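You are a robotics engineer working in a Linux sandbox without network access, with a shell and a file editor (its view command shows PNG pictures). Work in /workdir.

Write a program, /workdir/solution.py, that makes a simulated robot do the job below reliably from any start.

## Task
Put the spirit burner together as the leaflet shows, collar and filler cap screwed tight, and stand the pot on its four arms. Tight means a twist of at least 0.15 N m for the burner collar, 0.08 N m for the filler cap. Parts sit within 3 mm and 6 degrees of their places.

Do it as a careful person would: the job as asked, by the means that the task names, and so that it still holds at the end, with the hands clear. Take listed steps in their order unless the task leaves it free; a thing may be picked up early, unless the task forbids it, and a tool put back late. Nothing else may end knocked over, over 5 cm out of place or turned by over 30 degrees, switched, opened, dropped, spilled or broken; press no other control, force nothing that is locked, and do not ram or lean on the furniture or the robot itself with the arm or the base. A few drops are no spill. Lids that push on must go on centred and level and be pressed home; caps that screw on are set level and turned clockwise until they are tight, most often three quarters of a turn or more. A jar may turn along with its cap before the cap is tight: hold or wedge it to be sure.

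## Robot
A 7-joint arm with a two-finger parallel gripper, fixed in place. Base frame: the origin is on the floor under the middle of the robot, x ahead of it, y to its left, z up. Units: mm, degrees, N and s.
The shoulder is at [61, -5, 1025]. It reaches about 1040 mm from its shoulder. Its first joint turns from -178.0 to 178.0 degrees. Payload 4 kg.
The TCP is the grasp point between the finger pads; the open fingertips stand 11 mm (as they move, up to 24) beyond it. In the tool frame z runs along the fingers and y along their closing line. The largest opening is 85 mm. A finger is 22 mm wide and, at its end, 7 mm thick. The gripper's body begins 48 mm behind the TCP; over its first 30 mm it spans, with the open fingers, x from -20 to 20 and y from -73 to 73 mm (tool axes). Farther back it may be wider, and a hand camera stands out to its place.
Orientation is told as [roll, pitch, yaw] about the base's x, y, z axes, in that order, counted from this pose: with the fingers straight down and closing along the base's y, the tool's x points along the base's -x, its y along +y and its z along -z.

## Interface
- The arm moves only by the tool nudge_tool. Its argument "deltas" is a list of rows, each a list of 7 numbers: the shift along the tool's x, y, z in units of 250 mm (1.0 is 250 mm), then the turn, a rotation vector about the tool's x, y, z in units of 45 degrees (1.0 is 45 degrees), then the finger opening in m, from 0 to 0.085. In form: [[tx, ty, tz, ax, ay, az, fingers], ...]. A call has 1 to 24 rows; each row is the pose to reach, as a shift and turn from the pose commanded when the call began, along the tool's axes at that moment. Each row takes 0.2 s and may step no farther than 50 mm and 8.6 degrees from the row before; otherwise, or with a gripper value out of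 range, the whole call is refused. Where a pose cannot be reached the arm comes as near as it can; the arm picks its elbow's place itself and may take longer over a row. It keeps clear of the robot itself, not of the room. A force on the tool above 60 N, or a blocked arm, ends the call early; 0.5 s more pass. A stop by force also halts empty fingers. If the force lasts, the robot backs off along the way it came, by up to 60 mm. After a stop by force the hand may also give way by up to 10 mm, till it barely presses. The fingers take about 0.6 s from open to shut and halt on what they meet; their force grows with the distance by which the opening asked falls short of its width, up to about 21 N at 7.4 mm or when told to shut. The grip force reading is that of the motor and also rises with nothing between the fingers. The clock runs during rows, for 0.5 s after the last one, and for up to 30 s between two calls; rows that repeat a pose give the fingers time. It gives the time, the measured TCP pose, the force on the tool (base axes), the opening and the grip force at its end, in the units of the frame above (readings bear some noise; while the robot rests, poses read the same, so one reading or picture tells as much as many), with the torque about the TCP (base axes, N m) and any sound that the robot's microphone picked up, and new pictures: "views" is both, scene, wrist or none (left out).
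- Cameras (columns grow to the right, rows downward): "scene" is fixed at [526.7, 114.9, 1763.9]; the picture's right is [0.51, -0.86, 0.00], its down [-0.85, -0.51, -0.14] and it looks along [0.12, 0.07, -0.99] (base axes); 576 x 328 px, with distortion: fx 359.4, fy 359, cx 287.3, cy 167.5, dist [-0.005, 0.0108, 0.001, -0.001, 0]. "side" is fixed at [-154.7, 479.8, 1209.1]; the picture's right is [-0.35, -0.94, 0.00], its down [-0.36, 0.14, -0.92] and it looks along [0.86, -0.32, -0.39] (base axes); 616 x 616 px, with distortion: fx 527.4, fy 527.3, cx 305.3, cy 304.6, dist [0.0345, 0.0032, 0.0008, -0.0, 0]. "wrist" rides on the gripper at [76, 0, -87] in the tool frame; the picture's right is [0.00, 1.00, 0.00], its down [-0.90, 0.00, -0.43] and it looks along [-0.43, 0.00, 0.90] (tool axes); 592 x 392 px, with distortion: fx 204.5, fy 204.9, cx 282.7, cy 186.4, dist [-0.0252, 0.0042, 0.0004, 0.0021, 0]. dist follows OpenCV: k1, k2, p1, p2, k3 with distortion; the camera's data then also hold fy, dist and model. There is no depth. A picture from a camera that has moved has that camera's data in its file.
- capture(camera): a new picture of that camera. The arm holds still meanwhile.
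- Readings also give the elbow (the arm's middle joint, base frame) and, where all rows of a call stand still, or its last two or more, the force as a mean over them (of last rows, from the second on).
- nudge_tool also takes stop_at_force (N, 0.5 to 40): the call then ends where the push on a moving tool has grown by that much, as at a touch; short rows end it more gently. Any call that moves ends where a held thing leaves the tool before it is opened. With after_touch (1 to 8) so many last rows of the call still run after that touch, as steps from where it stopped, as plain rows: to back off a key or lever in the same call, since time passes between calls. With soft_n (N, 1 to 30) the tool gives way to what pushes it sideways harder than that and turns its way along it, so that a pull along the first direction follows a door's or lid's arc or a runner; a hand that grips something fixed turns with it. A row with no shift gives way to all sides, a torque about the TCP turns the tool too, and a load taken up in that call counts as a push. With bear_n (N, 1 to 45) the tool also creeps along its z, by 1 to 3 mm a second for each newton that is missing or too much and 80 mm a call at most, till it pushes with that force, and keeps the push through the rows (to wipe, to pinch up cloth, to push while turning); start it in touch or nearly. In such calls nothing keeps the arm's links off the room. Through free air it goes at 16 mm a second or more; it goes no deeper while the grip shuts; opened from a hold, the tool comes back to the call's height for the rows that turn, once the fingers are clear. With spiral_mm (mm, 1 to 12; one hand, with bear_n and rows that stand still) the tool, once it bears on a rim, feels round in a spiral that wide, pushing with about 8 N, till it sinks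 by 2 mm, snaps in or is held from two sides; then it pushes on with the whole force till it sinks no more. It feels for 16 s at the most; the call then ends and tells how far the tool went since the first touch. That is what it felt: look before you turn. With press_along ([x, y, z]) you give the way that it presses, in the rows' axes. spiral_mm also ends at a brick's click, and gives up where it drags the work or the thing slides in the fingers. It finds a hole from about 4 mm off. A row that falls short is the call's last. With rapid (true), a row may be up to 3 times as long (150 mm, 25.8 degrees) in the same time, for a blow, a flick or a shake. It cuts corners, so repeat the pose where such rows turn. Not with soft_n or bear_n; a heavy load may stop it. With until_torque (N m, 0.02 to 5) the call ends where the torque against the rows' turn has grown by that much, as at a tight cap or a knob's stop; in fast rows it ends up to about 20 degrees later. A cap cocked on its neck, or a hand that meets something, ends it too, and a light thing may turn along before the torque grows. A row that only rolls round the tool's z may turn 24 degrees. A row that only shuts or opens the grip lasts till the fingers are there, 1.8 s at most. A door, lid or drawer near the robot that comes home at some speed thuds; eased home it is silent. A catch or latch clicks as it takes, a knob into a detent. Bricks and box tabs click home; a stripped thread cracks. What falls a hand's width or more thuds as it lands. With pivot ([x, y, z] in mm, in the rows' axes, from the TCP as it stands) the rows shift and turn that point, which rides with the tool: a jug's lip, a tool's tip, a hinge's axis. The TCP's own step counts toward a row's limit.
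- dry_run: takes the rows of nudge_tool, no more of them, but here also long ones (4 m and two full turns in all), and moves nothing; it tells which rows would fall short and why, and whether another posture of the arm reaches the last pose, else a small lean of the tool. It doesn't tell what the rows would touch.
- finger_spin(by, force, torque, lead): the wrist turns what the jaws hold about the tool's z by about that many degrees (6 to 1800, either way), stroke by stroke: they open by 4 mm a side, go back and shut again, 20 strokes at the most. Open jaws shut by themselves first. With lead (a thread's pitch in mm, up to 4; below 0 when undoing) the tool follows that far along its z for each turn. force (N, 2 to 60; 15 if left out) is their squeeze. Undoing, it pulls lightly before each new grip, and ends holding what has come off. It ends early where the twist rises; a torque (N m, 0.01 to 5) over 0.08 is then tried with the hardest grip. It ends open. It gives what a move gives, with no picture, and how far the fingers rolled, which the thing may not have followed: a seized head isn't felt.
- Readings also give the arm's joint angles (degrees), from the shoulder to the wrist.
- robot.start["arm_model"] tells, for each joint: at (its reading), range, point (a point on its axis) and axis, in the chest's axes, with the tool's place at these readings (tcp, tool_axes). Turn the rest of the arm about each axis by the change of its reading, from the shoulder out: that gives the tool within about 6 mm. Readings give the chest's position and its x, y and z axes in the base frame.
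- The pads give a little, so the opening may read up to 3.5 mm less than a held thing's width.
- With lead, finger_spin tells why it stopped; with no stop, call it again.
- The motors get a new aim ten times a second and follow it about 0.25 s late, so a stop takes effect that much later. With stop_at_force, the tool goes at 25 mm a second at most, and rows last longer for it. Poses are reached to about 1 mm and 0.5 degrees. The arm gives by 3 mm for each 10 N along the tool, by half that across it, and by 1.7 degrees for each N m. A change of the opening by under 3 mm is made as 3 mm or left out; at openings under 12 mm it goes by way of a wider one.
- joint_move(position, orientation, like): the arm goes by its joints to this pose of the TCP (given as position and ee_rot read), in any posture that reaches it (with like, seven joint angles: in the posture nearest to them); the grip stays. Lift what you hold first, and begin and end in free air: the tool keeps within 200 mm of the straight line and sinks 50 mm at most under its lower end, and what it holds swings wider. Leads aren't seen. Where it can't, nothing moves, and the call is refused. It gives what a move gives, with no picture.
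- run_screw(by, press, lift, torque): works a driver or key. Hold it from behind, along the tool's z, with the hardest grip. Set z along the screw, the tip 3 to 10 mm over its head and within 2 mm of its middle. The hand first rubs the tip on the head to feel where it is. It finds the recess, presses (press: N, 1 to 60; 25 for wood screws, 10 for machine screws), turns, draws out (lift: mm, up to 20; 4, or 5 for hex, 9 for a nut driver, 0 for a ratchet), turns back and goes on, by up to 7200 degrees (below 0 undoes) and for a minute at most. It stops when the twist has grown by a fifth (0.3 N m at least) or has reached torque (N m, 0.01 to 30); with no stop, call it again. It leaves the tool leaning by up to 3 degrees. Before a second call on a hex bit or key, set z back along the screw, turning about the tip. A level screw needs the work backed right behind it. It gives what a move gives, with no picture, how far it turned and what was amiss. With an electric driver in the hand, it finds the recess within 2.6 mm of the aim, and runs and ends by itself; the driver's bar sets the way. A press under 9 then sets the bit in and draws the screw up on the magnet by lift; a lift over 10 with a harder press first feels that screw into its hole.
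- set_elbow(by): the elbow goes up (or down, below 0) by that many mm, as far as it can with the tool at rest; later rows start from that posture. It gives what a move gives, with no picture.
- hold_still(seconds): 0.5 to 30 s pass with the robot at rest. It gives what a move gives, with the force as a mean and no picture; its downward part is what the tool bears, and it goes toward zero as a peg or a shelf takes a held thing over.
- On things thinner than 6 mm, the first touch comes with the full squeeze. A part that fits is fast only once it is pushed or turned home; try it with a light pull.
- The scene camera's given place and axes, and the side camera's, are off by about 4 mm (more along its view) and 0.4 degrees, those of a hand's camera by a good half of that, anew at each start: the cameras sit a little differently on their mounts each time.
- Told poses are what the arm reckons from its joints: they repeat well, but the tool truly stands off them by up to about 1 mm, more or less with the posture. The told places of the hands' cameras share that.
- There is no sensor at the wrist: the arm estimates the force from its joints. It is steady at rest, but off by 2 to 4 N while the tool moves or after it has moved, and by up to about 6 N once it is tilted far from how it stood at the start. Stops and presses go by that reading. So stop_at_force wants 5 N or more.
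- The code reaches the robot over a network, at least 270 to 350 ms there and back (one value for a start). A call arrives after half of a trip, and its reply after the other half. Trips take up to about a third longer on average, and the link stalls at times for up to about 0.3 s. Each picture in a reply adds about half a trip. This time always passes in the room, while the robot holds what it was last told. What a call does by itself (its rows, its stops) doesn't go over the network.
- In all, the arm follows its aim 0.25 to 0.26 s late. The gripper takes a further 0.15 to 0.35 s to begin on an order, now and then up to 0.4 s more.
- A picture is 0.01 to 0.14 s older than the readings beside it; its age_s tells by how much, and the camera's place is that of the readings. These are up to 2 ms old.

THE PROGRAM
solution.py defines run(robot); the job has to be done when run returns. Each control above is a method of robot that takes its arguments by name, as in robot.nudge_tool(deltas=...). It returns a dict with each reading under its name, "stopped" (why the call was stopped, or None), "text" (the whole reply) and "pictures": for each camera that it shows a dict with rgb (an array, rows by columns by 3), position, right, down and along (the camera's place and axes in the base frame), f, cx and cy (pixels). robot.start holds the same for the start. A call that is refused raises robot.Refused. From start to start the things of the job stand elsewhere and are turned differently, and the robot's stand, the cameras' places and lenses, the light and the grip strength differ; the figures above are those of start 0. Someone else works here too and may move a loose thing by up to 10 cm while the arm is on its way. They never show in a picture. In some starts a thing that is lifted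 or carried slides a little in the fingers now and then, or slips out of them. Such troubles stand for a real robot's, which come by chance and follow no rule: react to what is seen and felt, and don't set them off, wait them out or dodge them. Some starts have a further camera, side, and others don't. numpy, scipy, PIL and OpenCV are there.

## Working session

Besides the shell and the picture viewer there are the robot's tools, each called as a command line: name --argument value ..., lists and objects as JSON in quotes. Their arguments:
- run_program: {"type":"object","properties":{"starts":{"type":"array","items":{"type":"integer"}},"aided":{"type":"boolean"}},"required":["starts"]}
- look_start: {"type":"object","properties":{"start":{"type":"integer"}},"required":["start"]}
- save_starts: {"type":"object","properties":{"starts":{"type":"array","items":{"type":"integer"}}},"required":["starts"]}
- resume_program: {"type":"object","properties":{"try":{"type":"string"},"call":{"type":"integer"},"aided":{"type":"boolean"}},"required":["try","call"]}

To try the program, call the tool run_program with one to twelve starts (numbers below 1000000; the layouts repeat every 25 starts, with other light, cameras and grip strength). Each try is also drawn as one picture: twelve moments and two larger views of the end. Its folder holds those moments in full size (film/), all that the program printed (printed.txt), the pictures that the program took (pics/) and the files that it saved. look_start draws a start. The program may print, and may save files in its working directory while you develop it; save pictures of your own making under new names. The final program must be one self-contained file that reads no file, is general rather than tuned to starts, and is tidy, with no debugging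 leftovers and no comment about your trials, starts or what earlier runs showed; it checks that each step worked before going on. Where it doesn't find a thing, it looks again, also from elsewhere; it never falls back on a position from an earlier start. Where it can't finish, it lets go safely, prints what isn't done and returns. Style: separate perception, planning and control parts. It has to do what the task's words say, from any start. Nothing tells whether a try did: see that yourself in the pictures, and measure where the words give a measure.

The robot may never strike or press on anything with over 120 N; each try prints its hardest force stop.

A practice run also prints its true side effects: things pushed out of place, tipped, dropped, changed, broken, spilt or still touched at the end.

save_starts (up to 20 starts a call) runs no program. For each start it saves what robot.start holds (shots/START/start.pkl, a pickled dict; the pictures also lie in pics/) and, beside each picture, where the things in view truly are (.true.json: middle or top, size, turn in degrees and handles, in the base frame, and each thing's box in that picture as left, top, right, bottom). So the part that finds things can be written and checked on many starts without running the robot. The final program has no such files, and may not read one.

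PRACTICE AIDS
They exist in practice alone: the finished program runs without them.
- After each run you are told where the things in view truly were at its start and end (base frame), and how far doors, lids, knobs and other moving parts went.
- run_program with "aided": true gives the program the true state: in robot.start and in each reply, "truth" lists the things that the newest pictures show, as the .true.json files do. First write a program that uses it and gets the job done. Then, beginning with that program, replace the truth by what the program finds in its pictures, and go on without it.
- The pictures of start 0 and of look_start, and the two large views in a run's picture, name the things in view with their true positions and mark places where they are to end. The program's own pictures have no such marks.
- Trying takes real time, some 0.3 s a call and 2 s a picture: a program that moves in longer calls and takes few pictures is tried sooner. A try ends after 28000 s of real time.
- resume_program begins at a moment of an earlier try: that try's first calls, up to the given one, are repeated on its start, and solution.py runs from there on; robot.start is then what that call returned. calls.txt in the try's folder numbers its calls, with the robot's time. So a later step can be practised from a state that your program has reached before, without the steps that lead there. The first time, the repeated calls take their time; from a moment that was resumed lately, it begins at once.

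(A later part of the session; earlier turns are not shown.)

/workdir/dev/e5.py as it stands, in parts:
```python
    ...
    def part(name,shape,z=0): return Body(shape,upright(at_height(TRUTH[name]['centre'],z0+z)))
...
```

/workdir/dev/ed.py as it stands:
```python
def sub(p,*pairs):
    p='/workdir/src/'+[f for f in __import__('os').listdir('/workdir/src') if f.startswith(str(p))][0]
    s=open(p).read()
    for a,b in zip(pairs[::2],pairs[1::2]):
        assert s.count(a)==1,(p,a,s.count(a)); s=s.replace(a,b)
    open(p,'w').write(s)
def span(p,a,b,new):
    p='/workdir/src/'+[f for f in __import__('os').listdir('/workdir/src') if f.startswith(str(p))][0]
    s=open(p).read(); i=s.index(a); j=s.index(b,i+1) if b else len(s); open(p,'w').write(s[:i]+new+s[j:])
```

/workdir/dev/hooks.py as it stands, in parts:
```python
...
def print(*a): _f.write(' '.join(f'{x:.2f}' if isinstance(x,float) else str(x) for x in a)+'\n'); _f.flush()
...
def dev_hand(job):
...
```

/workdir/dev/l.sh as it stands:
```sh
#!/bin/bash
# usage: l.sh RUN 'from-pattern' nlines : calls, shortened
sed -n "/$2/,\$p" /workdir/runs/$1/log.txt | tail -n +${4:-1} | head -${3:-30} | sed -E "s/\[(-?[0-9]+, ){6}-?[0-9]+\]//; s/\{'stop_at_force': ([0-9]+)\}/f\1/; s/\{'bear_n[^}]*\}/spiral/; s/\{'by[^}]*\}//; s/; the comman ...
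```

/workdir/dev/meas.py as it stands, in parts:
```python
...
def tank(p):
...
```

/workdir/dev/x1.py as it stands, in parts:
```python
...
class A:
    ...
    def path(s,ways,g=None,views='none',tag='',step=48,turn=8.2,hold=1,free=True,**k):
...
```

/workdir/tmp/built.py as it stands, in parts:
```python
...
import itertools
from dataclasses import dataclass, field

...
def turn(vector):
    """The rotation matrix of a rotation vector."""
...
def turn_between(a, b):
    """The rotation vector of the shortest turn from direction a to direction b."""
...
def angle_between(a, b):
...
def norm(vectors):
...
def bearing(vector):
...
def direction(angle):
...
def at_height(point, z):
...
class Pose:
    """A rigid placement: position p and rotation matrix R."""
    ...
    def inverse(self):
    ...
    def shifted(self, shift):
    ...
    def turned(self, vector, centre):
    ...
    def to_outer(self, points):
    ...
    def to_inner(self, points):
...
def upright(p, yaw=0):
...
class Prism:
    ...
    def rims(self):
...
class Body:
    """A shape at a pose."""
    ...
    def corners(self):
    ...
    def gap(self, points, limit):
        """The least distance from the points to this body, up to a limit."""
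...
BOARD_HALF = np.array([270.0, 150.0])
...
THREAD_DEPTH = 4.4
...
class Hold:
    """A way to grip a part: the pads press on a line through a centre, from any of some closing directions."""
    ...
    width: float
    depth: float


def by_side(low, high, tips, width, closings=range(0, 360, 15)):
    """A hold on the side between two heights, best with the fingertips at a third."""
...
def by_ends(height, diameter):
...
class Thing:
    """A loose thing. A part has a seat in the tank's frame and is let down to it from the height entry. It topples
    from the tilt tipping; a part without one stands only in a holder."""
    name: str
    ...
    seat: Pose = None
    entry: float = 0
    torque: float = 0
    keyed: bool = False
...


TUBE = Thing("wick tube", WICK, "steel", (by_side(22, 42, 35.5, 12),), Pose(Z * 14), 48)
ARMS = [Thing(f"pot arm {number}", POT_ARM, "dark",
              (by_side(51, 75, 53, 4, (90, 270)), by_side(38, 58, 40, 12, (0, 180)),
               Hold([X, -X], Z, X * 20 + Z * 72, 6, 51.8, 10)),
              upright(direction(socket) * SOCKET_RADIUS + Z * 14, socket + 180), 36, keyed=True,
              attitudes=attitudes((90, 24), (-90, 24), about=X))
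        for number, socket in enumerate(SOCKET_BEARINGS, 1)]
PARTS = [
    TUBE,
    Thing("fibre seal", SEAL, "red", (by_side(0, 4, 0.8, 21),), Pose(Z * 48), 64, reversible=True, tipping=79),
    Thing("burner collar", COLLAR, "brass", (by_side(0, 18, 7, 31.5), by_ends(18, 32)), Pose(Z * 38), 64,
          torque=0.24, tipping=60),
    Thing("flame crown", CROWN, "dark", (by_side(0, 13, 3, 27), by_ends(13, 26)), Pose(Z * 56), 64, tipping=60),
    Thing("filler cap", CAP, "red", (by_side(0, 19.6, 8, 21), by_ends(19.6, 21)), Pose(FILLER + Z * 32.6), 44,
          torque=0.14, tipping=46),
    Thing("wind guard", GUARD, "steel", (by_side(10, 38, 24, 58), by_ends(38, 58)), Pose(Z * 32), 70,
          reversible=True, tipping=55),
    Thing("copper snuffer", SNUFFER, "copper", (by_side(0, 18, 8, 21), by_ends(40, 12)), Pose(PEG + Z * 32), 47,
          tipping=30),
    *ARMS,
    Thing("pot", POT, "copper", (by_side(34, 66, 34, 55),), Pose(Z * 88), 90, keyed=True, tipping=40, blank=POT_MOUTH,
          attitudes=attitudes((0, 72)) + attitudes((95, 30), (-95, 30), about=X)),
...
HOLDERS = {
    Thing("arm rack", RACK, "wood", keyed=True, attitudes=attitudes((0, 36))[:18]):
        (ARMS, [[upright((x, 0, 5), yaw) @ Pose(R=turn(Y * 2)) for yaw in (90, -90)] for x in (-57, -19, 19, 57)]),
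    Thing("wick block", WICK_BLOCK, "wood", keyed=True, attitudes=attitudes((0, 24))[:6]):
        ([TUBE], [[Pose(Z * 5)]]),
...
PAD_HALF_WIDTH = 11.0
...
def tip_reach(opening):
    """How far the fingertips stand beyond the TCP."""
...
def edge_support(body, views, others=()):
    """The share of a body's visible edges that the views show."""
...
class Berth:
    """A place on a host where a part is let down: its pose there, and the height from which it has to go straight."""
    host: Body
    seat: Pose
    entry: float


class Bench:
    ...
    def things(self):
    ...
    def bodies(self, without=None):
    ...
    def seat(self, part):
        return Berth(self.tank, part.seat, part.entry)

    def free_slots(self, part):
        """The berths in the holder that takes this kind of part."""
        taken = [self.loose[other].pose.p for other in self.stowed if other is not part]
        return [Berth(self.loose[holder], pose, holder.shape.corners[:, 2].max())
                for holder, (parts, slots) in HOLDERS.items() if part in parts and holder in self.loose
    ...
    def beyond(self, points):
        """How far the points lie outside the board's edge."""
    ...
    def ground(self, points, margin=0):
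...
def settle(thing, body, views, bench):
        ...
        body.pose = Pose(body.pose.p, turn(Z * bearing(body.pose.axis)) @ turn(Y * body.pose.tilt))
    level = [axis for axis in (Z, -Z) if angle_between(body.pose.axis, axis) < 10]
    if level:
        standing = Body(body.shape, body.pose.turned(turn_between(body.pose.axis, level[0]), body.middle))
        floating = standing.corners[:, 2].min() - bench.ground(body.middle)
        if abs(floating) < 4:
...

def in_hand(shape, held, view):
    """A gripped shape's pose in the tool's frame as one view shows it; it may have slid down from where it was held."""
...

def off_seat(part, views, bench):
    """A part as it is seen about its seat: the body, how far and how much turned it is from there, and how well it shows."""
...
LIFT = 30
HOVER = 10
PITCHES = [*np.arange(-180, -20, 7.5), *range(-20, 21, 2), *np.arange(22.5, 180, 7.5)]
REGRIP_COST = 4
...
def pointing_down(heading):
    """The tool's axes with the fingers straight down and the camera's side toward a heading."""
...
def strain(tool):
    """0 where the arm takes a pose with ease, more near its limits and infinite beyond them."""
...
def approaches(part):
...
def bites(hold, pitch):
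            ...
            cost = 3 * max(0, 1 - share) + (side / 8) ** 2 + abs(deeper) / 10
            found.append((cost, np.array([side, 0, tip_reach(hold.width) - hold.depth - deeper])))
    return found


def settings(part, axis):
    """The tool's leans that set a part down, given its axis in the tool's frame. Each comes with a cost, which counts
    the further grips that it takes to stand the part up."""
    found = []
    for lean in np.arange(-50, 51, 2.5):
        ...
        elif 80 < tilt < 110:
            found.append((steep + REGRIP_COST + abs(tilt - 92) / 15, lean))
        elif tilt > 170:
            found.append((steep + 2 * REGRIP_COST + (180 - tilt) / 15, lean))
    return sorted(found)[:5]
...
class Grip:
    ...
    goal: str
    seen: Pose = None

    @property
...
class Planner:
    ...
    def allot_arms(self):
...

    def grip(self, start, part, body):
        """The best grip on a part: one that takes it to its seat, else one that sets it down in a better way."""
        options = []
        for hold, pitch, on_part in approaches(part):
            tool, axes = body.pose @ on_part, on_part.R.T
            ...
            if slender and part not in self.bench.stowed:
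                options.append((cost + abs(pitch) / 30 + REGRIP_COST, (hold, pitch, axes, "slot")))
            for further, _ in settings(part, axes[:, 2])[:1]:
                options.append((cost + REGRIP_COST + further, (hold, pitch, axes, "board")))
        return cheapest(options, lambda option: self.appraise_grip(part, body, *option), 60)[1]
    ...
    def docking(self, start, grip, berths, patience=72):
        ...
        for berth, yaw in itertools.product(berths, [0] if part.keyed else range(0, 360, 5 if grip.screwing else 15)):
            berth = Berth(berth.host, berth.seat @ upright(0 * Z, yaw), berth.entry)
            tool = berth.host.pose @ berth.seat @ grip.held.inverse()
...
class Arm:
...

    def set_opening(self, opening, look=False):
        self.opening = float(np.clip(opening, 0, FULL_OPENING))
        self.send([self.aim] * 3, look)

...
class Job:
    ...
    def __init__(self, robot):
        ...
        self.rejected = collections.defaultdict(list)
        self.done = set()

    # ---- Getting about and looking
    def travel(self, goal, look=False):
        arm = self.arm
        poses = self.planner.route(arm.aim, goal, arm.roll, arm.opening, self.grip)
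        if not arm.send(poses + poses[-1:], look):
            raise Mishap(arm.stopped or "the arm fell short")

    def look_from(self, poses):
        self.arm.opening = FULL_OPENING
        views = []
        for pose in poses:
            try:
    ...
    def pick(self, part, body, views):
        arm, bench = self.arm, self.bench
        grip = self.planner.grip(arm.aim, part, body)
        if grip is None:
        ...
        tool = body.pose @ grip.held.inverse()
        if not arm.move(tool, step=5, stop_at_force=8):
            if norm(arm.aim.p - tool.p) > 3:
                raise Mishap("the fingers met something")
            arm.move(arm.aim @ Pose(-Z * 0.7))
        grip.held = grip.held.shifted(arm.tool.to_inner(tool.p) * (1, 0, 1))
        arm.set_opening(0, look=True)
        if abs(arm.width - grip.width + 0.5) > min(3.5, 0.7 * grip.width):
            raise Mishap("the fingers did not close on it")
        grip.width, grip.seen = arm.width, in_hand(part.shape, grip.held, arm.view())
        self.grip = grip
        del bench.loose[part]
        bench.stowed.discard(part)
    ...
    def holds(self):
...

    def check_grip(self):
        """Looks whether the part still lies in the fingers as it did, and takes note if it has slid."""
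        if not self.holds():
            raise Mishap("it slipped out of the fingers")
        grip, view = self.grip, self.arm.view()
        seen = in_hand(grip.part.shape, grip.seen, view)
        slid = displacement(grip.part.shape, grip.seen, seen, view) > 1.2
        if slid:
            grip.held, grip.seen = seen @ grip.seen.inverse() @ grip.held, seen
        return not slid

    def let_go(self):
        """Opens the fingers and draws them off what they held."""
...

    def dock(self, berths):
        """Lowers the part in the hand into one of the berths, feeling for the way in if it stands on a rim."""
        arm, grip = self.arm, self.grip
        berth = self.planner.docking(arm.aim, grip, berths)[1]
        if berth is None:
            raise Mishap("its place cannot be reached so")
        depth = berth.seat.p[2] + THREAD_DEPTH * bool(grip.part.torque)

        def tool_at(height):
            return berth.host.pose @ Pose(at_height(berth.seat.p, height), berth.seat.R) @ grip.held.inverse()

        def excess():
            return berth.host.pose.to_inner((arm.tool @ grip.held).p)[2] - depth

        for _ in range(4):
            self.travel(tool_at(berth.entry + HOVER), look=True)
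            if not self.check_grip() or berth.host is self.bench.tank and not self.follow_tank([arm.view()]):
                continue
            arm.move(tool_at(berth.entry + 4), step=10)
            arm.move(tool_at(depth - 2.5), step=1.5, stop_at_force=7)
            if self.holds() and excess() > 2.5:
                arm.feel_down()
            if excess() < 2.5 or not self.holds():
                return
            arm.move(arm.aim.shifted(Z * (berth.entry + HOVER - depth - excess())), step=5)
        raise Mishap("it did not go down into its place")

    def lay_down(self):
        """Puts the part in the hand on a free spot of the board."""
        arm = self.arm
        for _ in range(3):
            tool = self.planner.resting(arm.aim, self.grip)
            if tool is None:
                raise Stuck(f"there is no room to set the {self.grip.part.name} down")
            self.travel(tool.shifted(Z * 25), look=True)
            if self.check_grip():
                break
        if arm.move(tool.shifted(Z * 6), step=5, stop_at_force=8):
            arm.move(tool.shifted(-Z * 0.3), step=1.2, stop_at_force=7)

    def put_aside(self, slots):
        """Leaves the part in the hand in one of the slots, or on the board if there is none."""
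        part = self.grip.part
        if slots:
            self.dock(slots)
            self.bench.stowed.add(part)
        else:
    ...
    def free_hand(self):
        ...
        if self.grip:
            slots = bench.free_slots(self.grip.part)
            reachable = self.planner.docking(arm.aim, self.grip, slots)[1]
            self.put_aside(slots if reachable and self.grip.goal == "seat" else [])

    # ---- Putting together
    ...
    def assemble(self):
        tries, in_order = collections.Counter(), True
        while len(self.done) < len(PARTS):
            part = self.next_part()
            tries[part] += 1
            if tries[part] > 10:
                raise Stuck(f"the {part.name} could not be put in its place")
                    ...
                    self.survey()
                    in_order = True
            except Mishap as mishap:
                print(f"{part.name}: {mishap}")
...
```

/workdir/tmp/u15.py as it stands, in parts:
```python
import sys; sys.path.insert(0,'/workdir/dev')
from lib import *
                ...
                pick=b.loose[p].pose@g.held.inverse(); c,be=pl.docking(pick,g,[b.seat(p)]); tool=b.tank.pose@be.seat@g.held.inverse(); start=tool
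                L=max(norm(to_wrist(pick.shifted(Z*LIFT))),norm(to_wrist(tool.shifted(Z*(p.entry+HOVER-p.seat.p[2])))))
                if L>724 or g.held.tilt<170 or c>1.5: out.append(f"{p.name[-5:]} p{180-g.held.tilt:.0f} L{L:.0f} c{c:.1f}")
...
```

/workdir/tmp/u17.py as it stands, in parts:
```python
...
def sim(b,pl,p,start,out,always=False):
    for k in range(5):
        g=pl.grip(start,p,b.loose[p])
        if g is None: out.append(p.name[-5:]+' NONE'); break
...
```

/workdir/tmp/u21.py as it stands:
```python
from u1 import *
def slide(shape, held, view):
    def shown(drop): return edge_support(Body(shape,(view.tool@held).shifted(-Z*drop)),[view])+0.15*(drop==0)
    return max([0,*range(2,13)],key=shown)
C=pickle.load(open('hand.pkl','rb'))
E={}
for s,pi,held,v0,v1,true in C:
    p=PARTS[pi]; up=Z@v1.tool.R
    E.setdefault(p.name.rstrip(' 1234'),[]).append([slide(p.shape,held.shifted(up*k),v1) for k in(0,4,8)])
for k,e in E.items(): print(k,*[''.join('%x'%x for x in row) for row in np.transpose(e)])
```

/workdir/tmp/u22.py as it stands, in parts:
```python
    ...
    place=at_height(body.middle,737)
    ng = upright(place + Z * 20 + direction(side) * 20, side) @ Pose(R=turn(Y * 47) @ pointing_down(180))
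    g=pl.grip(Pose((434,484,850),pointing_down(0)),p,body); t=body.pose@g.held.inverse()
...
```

```bash
cd /workdir && cat > tmp/ed8.py <<'EOF'
import sys; sys.path.insert(0,'/workdir/dev')
from ed import *
sub(5,'upright(place + Z * 20 + direction(side) * 20, side)','upright(place + Z * 32 + direction(side) * 18, side)',
'    seen: Pose = None\n','','HOVER = 10','HOVER = 13')
span(4,'def in_hand(shape','def off_seat','''def slide(shape, held, view):
    """How far a gripped shape has slid down from its pose in the tool's frame: 0 unless the view clearly shows it."""
    def shown(drop):
        return edge_support(Body(shape, (view.tool @ held).shifted(-Z * drop)), [view]) + 0.15 * (drop == 0)

    return max([0, *range(2, 13)], key=shown)


''')
span(8,'    def check_grip(self):','    def let_go','''    def check_grip(self):
        """Looks whether the part still lies in the fingers as it did, and takes note if it has slid."""
        if not self.holds():
            raise Mishap("it slipped out of the fingers")
        grip, view = self.grip, self.arm.view()
        drop = slide(grip.part.shape, grip.held, view)
        if drop: print('   SLID', drop)  # dev
        grip.held = grip.held.shifted(-Z * drop @ view.tool.R)
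        dev_hand(self)  # dev

''')
sub(8,'''        arm.set_opening(0, look=True)
''','''        arm.set_opening(0)
''','''        grip.width, grip.seen = arm.width, in_hand(part.shape, grip.held, arm.view())
        self.grip = grip
''','''        grip.width, self.grip = arm.width, grip
''',
'''        arm = self.arm
        poses = self.planner.route(arm.aim, goal, arm.roll, arm.opening, self.grip)
        if not arm.send(poses + poses[-1:], look):
            raise Mishap(arm.stopped or "the arm fell short")
''','''        arm = self.arm
        for _ in range(2):
            poses = self.planner.route(arm.aim, goal, arm.roll, arm.opening, self.grip)
            if arm.send(poses + poses[-1:], look):
                return
            if arm.stopped:
                raise Mishap(arm.stopped)
        raise Mishap("the arm fell short")
''')
sub(7,'''    def set_opening(self, opening, look=False):
''','''    def set_opening(self, opening):
''','self.send([self.aim] * 3, look)','self.send([self.aim] * 3)')
span(8,'    def dock(self, berths):','    def put_aside','''    def dock(self, berths):
        """Lowers the part in the hand into one of the berths, feeling for the way in if it stands on a rim."""
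        arm, grip = self.arm, self.grip
        berth = self.planner.docking(arm.aim, grip, berths)[1]
        if berth is None:
            raise Mishap("its place cannot be reached so")
        depth = berth.seat.p[2] + THREAD_DEPTH * bool(grip.part.torque)

        def tool_at(height):
            return berth.host.pose @ Pose(at_height(berth.seat.p, height), berth.seat.R) @ grip.held.inverse()

        def height():
            return berth.host.pose.to_inner((arm.tool @ grip.held).p)[2]

        TAG[0] = 'dock ' + grip.part.name  # dev
        for _ in range(3):
            self.travel(tool_at(berth.entry + HOVER), look=True)
            self.check_grip()
            if berth.host is self.bench.tank and not self.follow_tank([arm.view()]):
                continue
            arm.move(tool_at(berth.entry + 5), step=3, stop_at_force=7)
            if not arm.stopped:
                arm.move(tool_at(depth - 2.5), step=1.5, stop_at_force=7)
            print('   down', berth.host.pose.to_inner((arm.tool @ grip.held).p) - at_height(berth.seat.p, depth))  # dev
            if self.holds() and height() > berth.rim - 2:
                arm.feel_down()
                print('   SPIRAL', berth.host.pose.to_inner((arm.tool @ grip.held).p) - at_height(berth.seat.p, depth))  # dev
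            if height() < berth.entry - 3 or not self.holds():
                return
            arm.move(arm.aim.shifted(Z * max(4, berth.entry + HOVER - height())), step=5)
        raise Mishap("it did not go down into its place")

    def lay_down(self):
        """Puts the part in the hand on a free spot of the board."""
        arm = self.arm
        TAG[0] = 'rest ' + self.grip.part.name  # dev
        tool = self.planner.resting(arm.aim, self.grip)
        if tool is None:
            raise Stuck(f"there is no room to set the {self.grip.part.name} down")
        self.travel(tool.shifted(Z * 25), look=True)
        self.check_grip()
        if arm.move(tool.shifted(Z * 6), step=3, stop_at_force=8):
            arm.move(tool.shifted(-Z * 0.3), step=1.2, stop_at_force=7)

''')
sub(8,'''            slots = bench.free_slots(self.grip.part)
            reachable = self.planner.docking(arm.aim, self.grip, slots)[1]
            self.put_aside(slots if reachable and self.grip.goal == "seat" else [])
''','''            slots = bench.free_slots(self.grip.part) if self.grip.goal == "seat" else []
            self.grip.goal = "board"
            self.put_aside(slots)
''','''        if slots:
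            self.dock(slots)
''','''        if self.planner.docking(self.arm.aim, self.grip, slots)[1]:
            self.dock(slots)
''','''or on the board if there is none."""''','''or else on the board."""''')
sub(4,'''    """A place on a host where a part is let down: its pose there, and the height from which it has to go straight."""
    host: Body
    seat: Pose
    entry: float
''','''    """Where a part is let down on a host: its pose there, and the first and last heights at which it may catch."""
    host: Body
    seat: Pose
    entry: float
    rim: float
''','Berth(self.tank, part.seat, part.entry)','Berth(self.tank, part.seat, *part.rims)',
'Berth(self.loose[holder], pose, holder.shape.corners[:, 2].max())','Berth(self.loose[holder], pose, *holder.rims)')
sub(5,'Berth(berth.host, berth.seat @ upright(0 * Z, yaw), berth.entry)','replace(berth, seat=berth.seat @ upright(0 * Z, yaw))')
sub(1,'import dataclass, field','import dataclass, field, replace')
sub(2,'    entry: float = 0\n','    rims: tuple = ()\n',
'''    """A loose thing. A part has a seat in the tank's frame and is let down to it from the height entry. It topples
    from the tilt tipping; a part without one stands only in a holder."""''',
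'''    """A loose thing. A part has a seat in the tank's frame; on its way down it may catch at two heights, its rims.
    It topples from the tilt tipping; a part without one stands only in a holder."""''',
'Pose(Z * 14), 48)','Pose(Z * 14), (48, 48))','socket + 180), 36,','socket + 180), (36, 36),',
'Pose(Z * 48), 64, reversible=True, tipping=79)','Pose(Z * 48), (64, 56), reversible=True, tipping=79)',
'Pose(Z * 38), 64,','Pose(Z * 38), (64, 48),','Pose(Z * 56), 64,','Pose(Z * 56), (64, 64),','Z * 32.6), 44,','Z * 32.6), (44, 43),',
'Pose(Z * 32), 70,','Pose(Z * 32), (70, 37),','Z * 32), 47,','Z * 32), (47, 46),','Pose(Z * 88), 90,','Pose(Z * 88), (100, 100),',
'RACK, "wood", keyed','RACK, "wood", rims=(25, 25), keyed','WICK_BLOCK, "wood", keyed','WICK_BLOCK, "wood", rims=(20, 20), keyed')
EOF
python3 tmp/ed8.py; sed -i 's/p.entry+HOVER/p.rims[0]+HOVER/' tmp/u15.py tmp/u17.py; grep -h -A12 '== pot$' runs/018_start*/log.txt | grep -E 'down' | tr '\n' ' '; grep -h -A30 '== pot$' runs/018_start*/log.txt | grep -E 'down|SITS'|sed 's/  */ /g' | tr '\n' ' '; echo; for r in runs/018_start*; do grep -v '^  #' $r/log.txt | awk '/^=====/{p=$0} /SITS/&&p~/arm/{gsub(/[\[\]]/," "); printf "%.1f/%.1f/%s ",sqrt($2*$2+$3*$3+$4*$4),$5,$6}'; echo -n '| '; done; cd tmp; sed -i 's/Z \* 20 + direction(side) \* 20/Z*32+direction(side)*18/' u22.py; python3 u22.py | cut -c1-62
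```

```text
 down [ 0.36 0.79 -0.4 ]  SITS [ 0.74 0.73 -0.42] 0.33 0.77  down [ 0.49 -0.19 0.3 ]  SITS [0.09 0.42 0.37] 0.23 0.76  down [0.78 0.38 0. ]  SITS [ 0.34 0.75 -0.3 ] 0.40 0.74  down [ 0.33 0.66 -0.1 ]  SITS [ 0.42 0.63 -0.08] 0.34 0.73  down [ 0.02 -0.33 0.3 ]  SITS [ 0.21 0.81 -0.6 ] 0.70 0.83  down [0.92 0.47 0.5 ]  SITS [-0.13 0.08 -0.06] 0.53 0.77  down [0.33 0.73 0.9 ]  SITS [ 0.22 -0.28 -0.17] 0.49 0.74  down [-0.05 0.81 -0.1 ]  SITS [-0.35 0.82 -0.74] 0.64 0.75 
1.1/2.0/0.77 1.6/1.4/0.77 1.1/1.8/0.84 1.2/2.4/0.74 | 1.6/1.9/0.72 1.4/1.9/0.80 0.3/0.5/0.76 1.1/2.2/0.75 | 1.1/2.4/0.81 1.1/1.9/0.78 | 1.6/1.8/0.73 1.4/2.1/0.72 1.5/2.1/0.74 1.4/1.8/0.73 | | 0.6/2.1/0.72 1.8/1.4/0.69 2.6/2.3/0.55 1.0/2.1/0.73 | 1.3/2.1/0.86 1.2/2.0/0.80 1.3/2.0/0.73 0.5/0.5/0.83 | 1.3/2.0/0.82 1.2/2.2/0.81 1.2/2.1/0.78 1.4/2.0/0.76 | 1.4/1.8/0.77 0.9/1.3/0.68 0.6/0.6/0.80 1.2/1.9/0.77 | | 1.2/2.3/0.76 1.3/1.9/0.78 1.3/2.2/0.80 0.6/0.7/0.76 | | -180 next [ 0.73  0.   -0.68] 2.1 21.3 | grip board 90 [-0.  0
-150 next [ 0.63  0.37 -0.68] 0.0 10.4 | grip board 113 [ 0.33
-120 next [ 0.37  0.63 -0.68] 0.0 8.7 | grip board 128 [ 0.3  
-90 next [-0.    0.73 -0.68] 1.1 1.0 | grip board 135 [-0.    
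-60 next [-0.37  0.63 -0.68] 1.3 0.0 | grip board 135 [-0.35  
-30 next [-0.63  0.37 -0.68] 0.7 0.0 | grip board 135 [-0.61  
0 next [-0.73  0.   -0.68] inf 0.9 | grip board 113 [-0.38 -0.
30 next [-0.63 -0.37 -0.68] inf 8.1 | grip board 90 [ 0. -0. -
60 next [-0.37 -0.63 -0.68] inf 9.9 | grip board 90 [ 0. -0. -
90 next [-0.   -0.73 -0.68] inf 21.5 | grip board 90 [ 0.  0. 
120 next [ 0.37 -0.63 -0.68] inf 36.6 | grip board 90 [-0.  0.
150 next [ 0.63 -0.37 -0.68] 0.8 36.4 | grip board 90 [ 0.  0.
```

```bash
cd /workdir && sed -i 's/Pose(Z \* 88), (100, 100),/Pose(Z * 88), (96, 96),/' src/2_catalogue.py; dev/l.sh 018_start118 '== fibre seal' 400 1 130 | grep -E -A0 'FOUND|grip|f8|still| 3 \[|fibre' | head -30; dev/l.sh 018_start113 '== fibre seal' 400 1 130 | grep -E -A0 'FOUND|grip|f8|still| 3 \[|fibre' | head -16
```

```text
===== fibre seal
--
 FOUND fibre seal err [.1 .8 .5] tilt 0/0 .76 .85
 grip seat [ 6.48 . 26.04] 166.00 21 35
--
 still [.02 .41 . ] .90
 #36 119s 7 f8 [460.2 520.9 752.3] [-.1 -14.0 130.2] F [.2 -1.1 1.0] [.1 -.14 -.04] w 34.80 .10 
 #37 121s 3 [461.1 521.1 755.1] [-.3 -13.9 130.2] F [.03 -2.18 3.34] [.36 -.15 -.12] w .00 19.20 pic27
fibre seal: the fingers did not close on it
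===== fibre seal
 #38 123s 3 [460.7 521.1 754.7] [.0 -14.1 130.1] F [.38 -.9 4.26] [.08 -.04 -.1] w 14.00 .20 
--
===== fibre seal
--
 FOUND fibre seal err [.9 . .5] tilt 0/0 .80 .87
 grip seat [ 6.55 . 26.02] 164.00 21 35
--
 still [-.03 -.27 -. ] .90
 #53 176s 7 f8 [458.5 521.7 752.3] [-.1 -15.9 139.8] F [.0 -2.3 -.1] [.2 -.13 .14] w 35.20 .10 
 #54 178s 3 [459.7 521.8 755.3] [-.3 -15.8 139.8] F [.52 -2.07 2.77] [.21 -.27 -.33] w .00 19.10 pic40
fibre seal: the fingers did not close on it
===== fibre seal
 #55 180s 3 [458.8 522.0 755.2] [.0 -15.8 140.0] F [.8 -1.56 4.06] [.08 -.21 -.13] w 14.00 .00 
--
===== fibre seal
--
 FOUND fibre seal err [ .8 -.1 .5] tilt 0/0 .83 .84
 grip seat [ 6.62 . 26. ] 162.00 21 35
--
 still [-.18 .28 . ] .89
===== fibre seal
--
 FOUND fibre seal err [ .4 . -.5] tilt 0/0 .82 .81
 grip seat [ 3.42 . 26.06] 168.00 21 35
--
 still [-.49 -.25 . ] .90
 #36 119s 7 f8 [372.4 430.7 750.6] [-.1 -11.9 133.9] F [1.7 .1 1.3] [-.12 .49 -.06] w 35.60 .00 
 #37 121s 3 [373.7 431.1 754.5] [-.1 -11.9 133.9] F [1.71 -.18 2.81] [-.14 .11 -.14] w .00 28.80 STOP stopped in row 2: the held t
fibre seal: the fingers did not close on it
===== fibre seal
 #38 123s 3 [373.7 431.1 754.6] [-.1 -11.9 133.9] F [.93 -.03 1.18] [-.15 .19 -.14] w 14.10 .10 
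--
===== fibre seal
--
 FOUND fibre seal err [ .1 -.2 -.5] tilt 0/0 .80 .82
 grip seat [ 6.55 . 26.02] 164.00 21 35
```

```bash
cd /workdir && cat > tmp/ed9.py <<'EOF'
import sys; sys.path.insert(0,'/workdir/dev')
from ed import *
sub(8,'''        if not arm.move(tool, step=5, stop_at_force=8):
            if norm(arm.aim.p - tool.p) > 3:
                raise Mishap("the fingers met something")
            arm.move(arm.aim @ Pose(-Z * 0.7))
''','''        if not arm.move(tool, step=5, stop_at_force=8) and norm(arm.aim.p - tool.p) > 3:
            raise Mishap("the fingers met something")
        # To get a flat thing the fingertips have to feel for the ground.
        if not arm.stopped and body.corners[:, 2].max() < bench.ground(body.middle) + 6.5:
            arm.move(tool.shifted(-Z * 6), step=1, stop_at_force=6)
        if arm.stopped:
            arm.move(arm.aim.shifted(Z * 0.8))
''')
EOF
python3 tmp/ed9.py; cd tmp; cat > u23.py <<'EOF'
from u17 import *
def lying(p,rs,b):
    for _ in range(200):
        R=turn(Z*rs.uniform(0,360))
        if p in ARMS: R=R@turn(X*rs.choice([90,-90]))
        elif p.name=='pot': R=R@turn(X*rs.choice([95,-95]))
        else: R=R@turn(Y*(rs.choice([90,180]) if p.name in('burner collar','flame crown','filler cap') else 100 if p.name=='copper snuffer' else 90))
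        c=b.board.pose.to_outer(np.r_[rs.uniform(-1,1,2)*(BOARD_HALF-20),0])
        body=Body(p.shape,Pose(c-R@p.shape.middle,R)); body.pose=body.pose.shifted(Z*(737-body.corners[:,2].min()))
        pts=np.vstack([(body.pose@s.pose).to_outer(s.rims[0]) for s in p.shape.solids])
        if min(o.gap(pts,5) for o in b.bodies(p))>=5 and b.beyond(pts).max()<5: return body
if __name__=='__main__':
  for pi in map(int,sys.argv[2:]):
    for k in range(int(sys.argv[1])):
        rs=np.random.RandomState(k*17+pi); s=rs.randint(25); b=bench_of(s); pl=Planner(b); pl.allot_arms(); p=PARTS[pi]
        for q in PARTS[:pi]: b.loose.pop(q,None); b.stowed.discard(q); b.seated[q]=q.seat
        b.stowed.discard(p); b.loose[p]=body=lying(p,rs,b); out=[]; t0=time.time()
        sim(b,pl,p,Pose((550,200,900),pointing_down(20)),out,True)
        print(k,s,b.board.pose.to_inner(body.middle)[:2].round(),round(body.pose.tilt),p.name[-5:],'|'.join(o[6:] for o in out),f'{time.time()-t0:.0f}s',flush=True)
EOF
(python3 u23.py 8 0 10 5 > a.txt & python3 u23.py 4 2 3 4 6 11 > b.txt; wait); cat a.txt b.txt | sed 's/  */ /g'
```

```text
0 12 [-222. -59.] 90 tube NONE 3s
1 15 [65. 94.] 90 tube w12 p97 board t90|w12 p45 slot c0.0|w12 p0 L608 c1.1 4s
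2 1 [145. -20.] 90 tube w12 p97 board t93|w12 p97 board t93|w12 p90 board t92|w12 p90 board t92|w12 p90 board t92 7s
3 5 [221. 12.] 90 tube w12 p90 board t95|w12 p45 slot c0.0|w12 p0 L585 c1.1 4s
4 18 [ 41. -101.] 90 tube w12 p90 board t92|w12 p38 L702 c1.6 1s
5 10 [-124. 63.] 90 tube w12 p105 board t93|w12 p38 L608 c1.5 2s
6 0 [-164. 7.] 90 tube NONE 3s
7 2 [-194. -35.] 90 tube w12 p38 L668 c1.6 1s
0 9 [-206. 48.] 90 arm 4 NONE 1s
1 19 [-157. 28.] 90 arm 4 NONE 1s
2 20 [-122. 47.] 90 arm 4 NONE 0s
3 3 [-131. 48.] 90 arm 4 NONE 1s
4 5 [149. 78.] 90 arm 4 NONE 1s
5 22 [193. 57.] 90 arm 4 NONE 0s
6 4 [-190. 103.] 90 arm 4 NONE 1s
7 7 [ 32. -76.] 90 arm 4 NONE 1s
0 3 [-205. -27.] 90 guard w58 p52 board t10|w58 p10 board t0|w58 p0 L629 c0.0 4s
1 21 [115. 36.] 90 guard w38 p90 board t90|w58 p38 board t0|w58 p0 L642 c0.1 8s
2 9 [-197. -67.] 90 guard w58 p45 board t2|w58 p0 L619 c0.0 3s
3 21 [166. -23.] 90 guard w58 p82 board t92|w58 p52 board t10|w58 p10 board t0|w58 p0 L619 c0.0 6s
4 22 [ 54. -85.] 90 guard w58 p38 board t0|w58 p4 L711 c0.0 2s
5 18 [144. -28.] 90 guard w58 p97 board t93|w58 p45 board t2|w58 p12 L708 c0.0 18s
6 16 [-174. -40.] 90 guard w58 p90 board t92|w58 p38 board t0|w58 p0 L595 c0.1 4s
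7 14 [ -36. -104.] 90 guard w58 p60 board t17|w58 p18 board t0|w58 p0 L666 c0.0 4s
0 8 [177. -1.] 90 ollar w32 p97 board t93|w32 p52 board t10|w32 p10 board t0|w32 p0 L605 c0.2 7s
1 14 [184. -8.] 90 ollar w18 p90 board t90|w32 p45 board t7|w32 p8 board t1|w32 p0 L662 c0.2 17s
2 5 [211. -3.] 180 ollar w32 p135 board t92|w32 p90 board t92|w32 p52 board t15|w32 p10 board t0|w32 p0 L582 c0.0 7s
3 21 [-183. -62.] 180 ollar w32 p150 board t107|w32 p105 board t92|w32 p52 board t10|w32 p10 board t0|w32 p0 L615 c0.0 7s
0 10 [-105. 3.] 180 crown w27 p142 board t103|w27 p97 board t98|w27 p52 board t15|w27 p22 board t5|w27 p8 board t1 8s
1 3 [-192. 65.] 90 crown w27 p67 board t25|w27 p22 board t3|w27 p0 L624 c0.3 4s
2 15 [-154. 21.] 180 crown w27 p142 board t105|w27 p105 board t95|w27 p45 board t10|w27 p10 board t0|w27 p0 L604 c0.3 11s
3 15 [-158. 5.] 180 crown w27 p150 board t110|w27 p105 board t95|w27 p52 board t15|w27 p10 board t5|w27 p4 L702 c0.3 11s
0 14 [ 66. -129.] 90 r cap w21 p52 board t13|w21 p10 board t0|w21 p0 L641 c2.4 5s
1 9 [-172. 90.] 180 r cap w21 p135 board t97|w21 p52 board t15|w21 p16 board t1|w21 p0 L620 c2.4 6s
2 1 [222. 53.] 180 r cap w21 p150 board t108|w21 p105 board t92|w21 p45 board t2|w21 p0 L541 c3.0 15s
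3 13 [-193. -114.] 180 r cap w21 p142 board t105|w21 p67 board t20|w21 p30 board t2|w21 p0 L681 c2.6 6s
0 10 [128. -29.] 100 uffer w21 p120 board t97|w21 p60 board t12|w21 p10 board t0|w21 p0 L618 c0.2 9s
1 19 [-158. 73.] 100 uffer w21 p52 board t10|w21 p10 board t0|w21 p0 L684 c3.7 4s
2 6 [-194. 53.] 100 uffer w21 p60 board t12|w21 p10 board t0|w21 p0 L618 c0.1 4s
3 15 [ 79. 122.] 100 uffer w21 p52 board t10|w21 p10 board t0|w21 p0 L643 c0.0 4s
0 16 [174. 57.] 95 pot 5 p105 board t95|5 p45 board t2|5 p4 L660 c0.1 8s
1 1 [185. 44.] 95 pot 5 p105 board t98|5 p52 board t10|5 p10 board t0|5 p4 L669 c0.1 9s
2 11 [-135. 16.] 95 pot 5 p97 board t93|5 p45 board t5|5 p0 L630 c0.2 11s
3 18 [-151. 60.] 95 pot 5 p45 board t2|5 p6 L706 c0.2 6s
```

```bash
cd /workdir && cat > tmp/ed10.py <<'EOF'
import sys; sys.path.insert(0,'/workdir/dev')
from ed import *
sub(5,'''            found.append((cost, np.array([side, 0, tip_reach(hold.width) - hold.depth - deeper])))
    return found
''','''            found.append((cost, np.array([side, 0, tip_reach(hold.width) - hold.depth - deeper])))
    # A thin plate that lies flat can only be nipped with the pads' lowest corners.
    sine, cosine = np.sin(np.radians(pitch)), np.cos(np.radians(pitch))
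    if hold.plate and abs(sine) > 0.5:
        side = -np.sign(sine) * round(cosine * 1.4) * PAD_HALF_WIDTH
        found.append((3, np.array([side + np.sign(sine) * cosine * 1.1, 0, tip_reach(hold.width) - abs(sine) * 1.1])))
    return found
''')
sub(2,'''    depth: float

''','''    depth: float
    plate: bool = False

''','by_side(38, 58, 40, 12, (0, 180)),','Hold([X, -X], Z, Z * 48, 20, 12, 8, plate=True),')
sub(4,'''    level = [axis for axis in (Z, -Z) if angle_between(body.pose.axis, axis) < 10]
    if level:
        standing = Body(body.shape, body.pose.turned(turn_between(body.pose.axis, level[0]), body.middle))
''','''    normal = body.pose.R[:, 1] if thing in ARMS else body.pose.axis
    level = [axis for axis in (Z, -Z) if angle_between(normal, axis) < 10]
    if level:
        standing = Body(body.shape, body.pose.turned(turn_between(normal, level[0]), body.middle))
''')
EOF
python3 tmp/ed10.py; cd tmp; (python3 u23.py 8 10 > a.txt & python3 u23.py 8 0 > b.txt; wait); cat a.txt b.txt | sed 's/  */ /g'
```

```text
0 9 [-206. 48.] 90 arm 4 w12 p90 board t92|w12 p90 board t92|w12 p90 board t92|w12 p90 board t92|w12 p90 board t92 7s
1 19 [-157. 28.] 90 arm 4 w12 p90 board t92|w12 p90 board t92|w12 p90 board t92|w12 p90 board t92|w12 p90 board t92 11s
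2 20 [-122. 47.] 90 arm 4 NONE 1s
3 3 [-131. 48.] 90 arm 4 w12 p90 board t92|w12 p90 board t92|w12 p90 board t92|w12 p90 board t92|w12 p90 board t92 9s
4 5 [149. 78.] 90 arm 4 w12 p90 board t92|w12 p90 board t92|w12 p90 board t92|w12 p90 board t92|w12 p90 board t92 4s
5 22 [193. 57.] 90 arm 4 NONE 0s
6 4 [-190. 103.] 90 arm 4 w12 p90 board t92|w12 p90 board t92|w12 p90 board t92|w12 p90 board t92|w12 p90 board t92 9s
7 7 [ 32. -76.] 90 arm 4 w12 p90 board t92|w12 p90 board t92|w12 p90 board t92|w12 p90 board t92|w12 p90 board t92 7s
0 12 [-222. -59.] 90 tube NONE 3s
1 15 [65. 94.] 90 tube w12 p97 board t90|w12 p45 slot c0.0|w12 p0 L608 c1.1 4s
2 1 [145. -20.] 90 tube w12 p97 board t93|w12 p97 board t93|w12 p90 board t92|w12 p90 board t92|w12 p90 board t92 9s
3 5 [221. 12.] 90 tube w12 p90 board t95|w12 p45 slot c0.0|w12 p0 L585 c1.1 4s
4 18 [ 41. -101.] 90 tube w12 p90 board t92|w12 p38 L702 c1.6 1s
5 10 [-124. 63.] 90 tube w12 p105 board t93|w12 p38 L608 c1.5 2s
6 0 [-164. 7.] 90 tube NONE 4s
7 2 [-194. -35.] 90 tube w12 p38 L668 c1.6 1s
```

```bash
cd /workdir && cat > tmp/ed11.py <<'EOF'
import sys; sys.path.insert(0,'/workdir/dev')
from ed import *
span(5,'    sine, cosine = np.sin','    return found\n\n\ndef settings','''    if hold.plate and 30 <= abs(pitch) <= 90:
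        down = turn(Y * np.copysign(90 - abs(pitch), pitch)) @ Z
        corner = np.array([PAD_HALF_WIDTH * np.sign(round(down[0], 2)), 0, tip_reach(hold.width)])
        found.append((3, corner - 1.1 * down))
''')
EOF
python3 tmp/ed11.py; cd tmp; cat > u24.py <<'EOF'
from u23 import *
import collections
pi,k=map(int,sys.argv[1:3])
rs=np.random.RandomState(k*17+pi); s=rs.randint(25); b=bench_of(s); pl=Planner(b); pl.allot_arms(); p=PARTS[pi]
for q in PARTS[:pi]: b.loose.pop(q,None); b.stowed.discard(q); b.seated[q]=q.seat
b.stowed.discard(p); b.loose[p]=body=lying(p,rs,b)
orig=pl.appraise_grip; log=[]
def spy(part,body,hold,pitch,axes,goal):
    r=orig(part,body,hold,pitch,axes,goal); log.append((goal,round(pitch),round(r[0],1))); return r
pl.appraise_grip=spy; start=Pose((550,200,900),pointing_down(20))
for it in range(2):
    body=b.loose[p]; log.clear()
    print('at',b.board.pose.to_inner(body.middle),'axis',round(bearing(body.pose.axis)),'near',[(t.name,round(o.gap(body.corners,30))) for t,o in b.things().items() if t is not p and o.gap(body.corners,30)<30],b.tank.gap(body.corners,30))
    g=pl.grip(start,p,body); print(len(log),collections.Counter(l[0] for l in log),[l for l in log if l[2]<np.inf][:8])
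    if g is None or g.goal!='board': break
    pick=body.pose@g.held.inverse(); del b.loose[p]; start=pl.resting(pick,g); b.loose[p]=Body(p.shape,start@g.held)
EOF
(python3 u23.py 8 10 > a.txt & (for a in '0 0' '0 2' '0 6'; do python3 u24.py $a; done) > b.txt; wait); cat a.txt b.txt | sed 's/  */ /g; s/np.float64//g'
```

```text
0 9 [-206. 48.] 90 arm 4 w12 p90 board t92|w12 p45 L710 c1.2 2s
1 19 [-157. 28.] 90 arm 4 w12 p90 board t92|w12 p90 board t92|w12 p90 board t92|w12 p90 board t92|w12 p90 board t92 11s
2 20 [-122. 47.] 90 arm 4 NONE 1s
3 3 [-131. 48.] 90 arm 4 w12 p90 board t92|w12 p90 board t92|w12 p90 board t92|w12 p90 board t92|w12 p90 board t92 9s
4 5 [149. 78.] 90 arm 4 w12 p90 board t92|w12 p90 board t92|w12 p90 board t92|w12 p90 board t92|w12 p90 board t92 4s
5 22 [193. 57.] 90 arm 4 NONE 0s
6 4 [-190. 103.] 90 arm 4 w12 p90 board t92|w12 p90 board t92|w12 p90 board t92|w12 p90 board t92|w12 p90 board t92 10s
7 7 [ 32. -76.] 90 arm 4 w12 p90 board t92|w12 p90 board t92|w12 p90 board t92|w12 p90 board t92|w12 p90 board t92 8s
at [-221.64 -59.11 6. ] axis 107 near [('wind guard', 18)] 30
151 Counter({'board': 143, 'seat': 4, 'slot': 4}) []
at [144.91 -20.18 6. ] axis -23 near [] 30
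62 Counter({'board': 62}) [('board', 98, (5.3)), ('board', -98, (5.3))]
at [-225. -0. 6.74] axis 0 near [] 30
13 Counter({'seat': 6, 'board': 5, 'slot': 2}) [('board', 90, (0.6)), ('board', 98, (0.4)), ('board', 82, (0.4)), ('slot', 45, (3.8)), ('board', 105, (0.4)), ('board', 75, (0.4))]
at [-163.85 7.37 6. ] axis -174 near [('burner collar', 7)] 30
154 Counter({'board': 114, 'seat': 20, 'slot': 20}) []
```

```bash
cd /workdir && cat > tmp/ed12.py <<'EOF'
import sys; sys.path.insert(0,'/workdir/dev')
from ed import *
sub(5,'def settings(part, axis):','def settings(part, axis, regrip=REGRIP_COST):',
'steep + REGRIP_COST + abs(tilt - 92)','steep + regrip + abs(tilt - 92)','steep + 2 * REGRIP_COST +','steep + 2 * regrip +',
'''    def grip(self, start, part, body):
        """The best grip on a part: one that takes it to its seat, else one that sets it down in a better way."""
        options = []
''','''    def grip(self, start, part, body, tries=0):
        """The best grip on a part: one that takes it to its seat, else one that sets it down in a better way. The
        more tries it has had, the more it counts to get on."""
        options, regrip = [], REGRIP_COST * np.clip(tries, 1, 3)
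''','abs(pitch) / 30 + REGRIP_COST, (hold','abs(pitch) / 30 + regrip, (hold',
'''in settings(part, axes[:, 2])[:1]:
                options.append((cost + REGRIP_COST + further''','''in settings(part, axes[:, 2], regrip)[:1]:
                options.append((cost + regrip + further''')
sub(2,'(by_side(22, 42, 35.5, 12),)','(by_side(22, 42, 35.5, 12), by_ends(50, 12))',
'Hold([X, -X], Z, X * 20 + Z * 72, 6, 51.8, 10)),','Hold([X, -X], Z, X * 20 + Z * 72, 6, 51.8, 10, plate=True), Hold([Z, -Z], X, Z * 37.5, 12, 75, 6, plate=True)),')
sub(8,'self.planner.grip(arm.aim, part, body)','self.planner.grip(arm.aim, part, body, self.tries[part])',
'''        self.done = set()
''','''        self.tries = collections.Counter()
        self.done = set()
''','''        tries, in_order = collections.Counter(), True
''','''        in_order = True
''','''            tries[part] += 1
            if tries[part] > 10:''','''            self.tries[part] += 1
            if self.tries[part] > 12:''')
EOF
python3 tmp/ed12.py; cd tmp; sed -i 's/g=pl.grip(start,p,b.loose\[p\])/g=pl.grip(start,p,b.loose[p],k+1)/' u17.py; sed -i 's/g=pl.grip(start,p,body)/g=pl.grip(start,p,body,it*2+1)/' u24.py;  (python3 u23.py 12 10 > a.txt & python3 u23.py 12 0 > b.txt; wait); cat a.txt b.txt | sed 's/  */ /g; s/np.float64//g; s/board t9./B/g'
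```

```text
0 9 [-206. 48.] 90 arm 4 w12 p90 B|w12 p45 L710 c1.2 2s
1 19 [-157. 28.] 90 arm 4 w12 p90 B|w12 p90 B|w12 p90 B|w12 p90 B|w12 p90 B 13s
2 20 [-122. 47.] 90 arm 4 w75 p90 B|w12 p45 L646 c3.4 3s
3 3 [-131. 48.] 90 arm 4 w12 p90 B|w12 p45 slot c1.0|w4 p0 L590 c1.0 4s
4 5 [149. 78.] 90 arm 4 w12 p90 B|w12 p38 L356 c2.4 2s
5 22 [193. 57.] 90 arm 4 NONE 1s
6 4 [-190. 103.] 90 arm 4 w12 p90 B|w12 p45 slot c2.5|w4 p0 L613 c0.1 3s
7 7 [ 32. -76.] 90 arm 4 w12 p90 B|w12 p90 B|w52 p45 slot c1.0|w4 p0 L696 c1.4 6s
8 2 [-37. 63.] 90 arm 4 w12 p45 L607 c3.6 1s
9 1 [-216. -43.] 90 arm 4 w12 p38 L632 c1.5 1s
10 17 [-148. 48.] 90 arm 4 w12 p90 B|w12 p38 L726 c2.7 3s
11 17 [238. 70.] 90 arm 4 NONE 2s
0 12 [-222. -59.] 90 tube w50 p90 B|w12 p45 slot c1.0|w12 p0 L684 c1.1 6s
1 15 [65. 94.] 90 tube w50 p90 B|w12 p45 slot c0.0|w12 p0 L608 c1.1 6s
2 1 [145. -20.] 90 tube w50 p90 B|w12 p45 slot c3.3|w12 p0 L539 c1.0 15s
3 5 [221. 12.] 90 tube w12 p90 B|w12 p45 slot c0.0|w12 p0 L585 c1.1 6s
4 18 [ 41. -101.] 90 tube w12 p90 B|w12 p38 L702 c1.6 2s
5 10 [-124. 63.] 90 tube w50 p90 B|w12 p38 L662 c1.6 3s
6 0 [-164. 7.] 90 tube w50 p90 B|w12 p38 L691 c1.7 4s
7 2 [-194. -35.] 90 tube w12 p38 L668 c1.6 1s
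8 9 [-73. -34.] 90 tube w50 p90 B|w12 p45 slot c1.6|w12 p0 L608 c1.0 6s
9 0 [ 41. 129.] 90 tube w12 p112 B|w12 p38 L709 c2.2 2s
10 7 [-115. 1.] 90 tube w50 p90 B|w12 p38 L653 c1.5 3s
11 11 [121. -33.] 90 tube w12 p82 B|w12 p38 L650 c1.5 15s
```

```bash
cd /workdir/tmp; sed -i 's/for it in range(2)/for it in range(3)/; s/\[l for l in log if l\[2\]<np.inf\]\[:8\]/[l for l in log if l[0]!="board"][:10]/' u24.py; cat >> u24.py <<'EOF'
body=b.loose[p]
for hold,pitch,on in approaches(p):
    t=body.pose@on
    if hold.width==12 and abs(pitch)==45 and t.tilt>100:
        g=Grip(p,on.inverse(),12,26,'slot'); print(pitch,round(strain(t),1),round(pl.exposure(t.shifted(Z*10),26,6,p),1),t.R[:,0],[round(pl.docking(t,g,[be])[0],1) for be in b.free_slots(p)+[b.seat(p)]])
EOF
python3 u24.py 10 1 | sed 's/np.float64//g'
```

```text
at [-156.72   27.52    1.9 ] axis -18 near [] 30
60 Counter({'board': 51, 'slot': 5, 'seat': 4}) [('seat', 45, inf), ('seat', 45, inf), ('seat', -45, inf), ('seat', -45, inf), ('slot', 45, inf), ('slot', 45, inf), ('slot', -45, (inf)), ('slot', -45, inf), ('slot', -45, inf)]
at [-189.27   57.17    3.53] axis -30 near [] 30
51 Counter({'board': 33, 'slot': 10, 'seat': 8}) [('seat', 45, inf), ('seat', 45, inf), ('seat', 38, inf), ('seat', 38, inf), ('seat', -45, inf), ('seat', -45, inf), ('seat', -38, inf), ('seat', -38, inf), ('slot', 45, inf), ('slot', 45, inf)]
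at [-189.27   57.17    3.53] axis -30 near [] 30
51 Counter({'board': 33, 'slot': 10, 'seat': 8}) [('seat', 45, inf), ('seat', 45, inf), ('seat', 38, inf), ('seat', 38, inf), ('seat', -45, inf), ('seat', -45, inf), ('seat', -38, inf), ('seat', -38, inf), ('slot', 45, inf), ('slot', 45, inf)]
45.0 0.0 inf [ 0.59 -0.34 -0.74] [(3.1), (2.6), inf, (2.7), inf, (2.7), inf, (2.7), inf]
-45.0 0.8 inf [-0.59  0.34  0.74] [(1.9), (1.9), inf, (2.1), inf, (2.3), inf, (2.4), inf]
```

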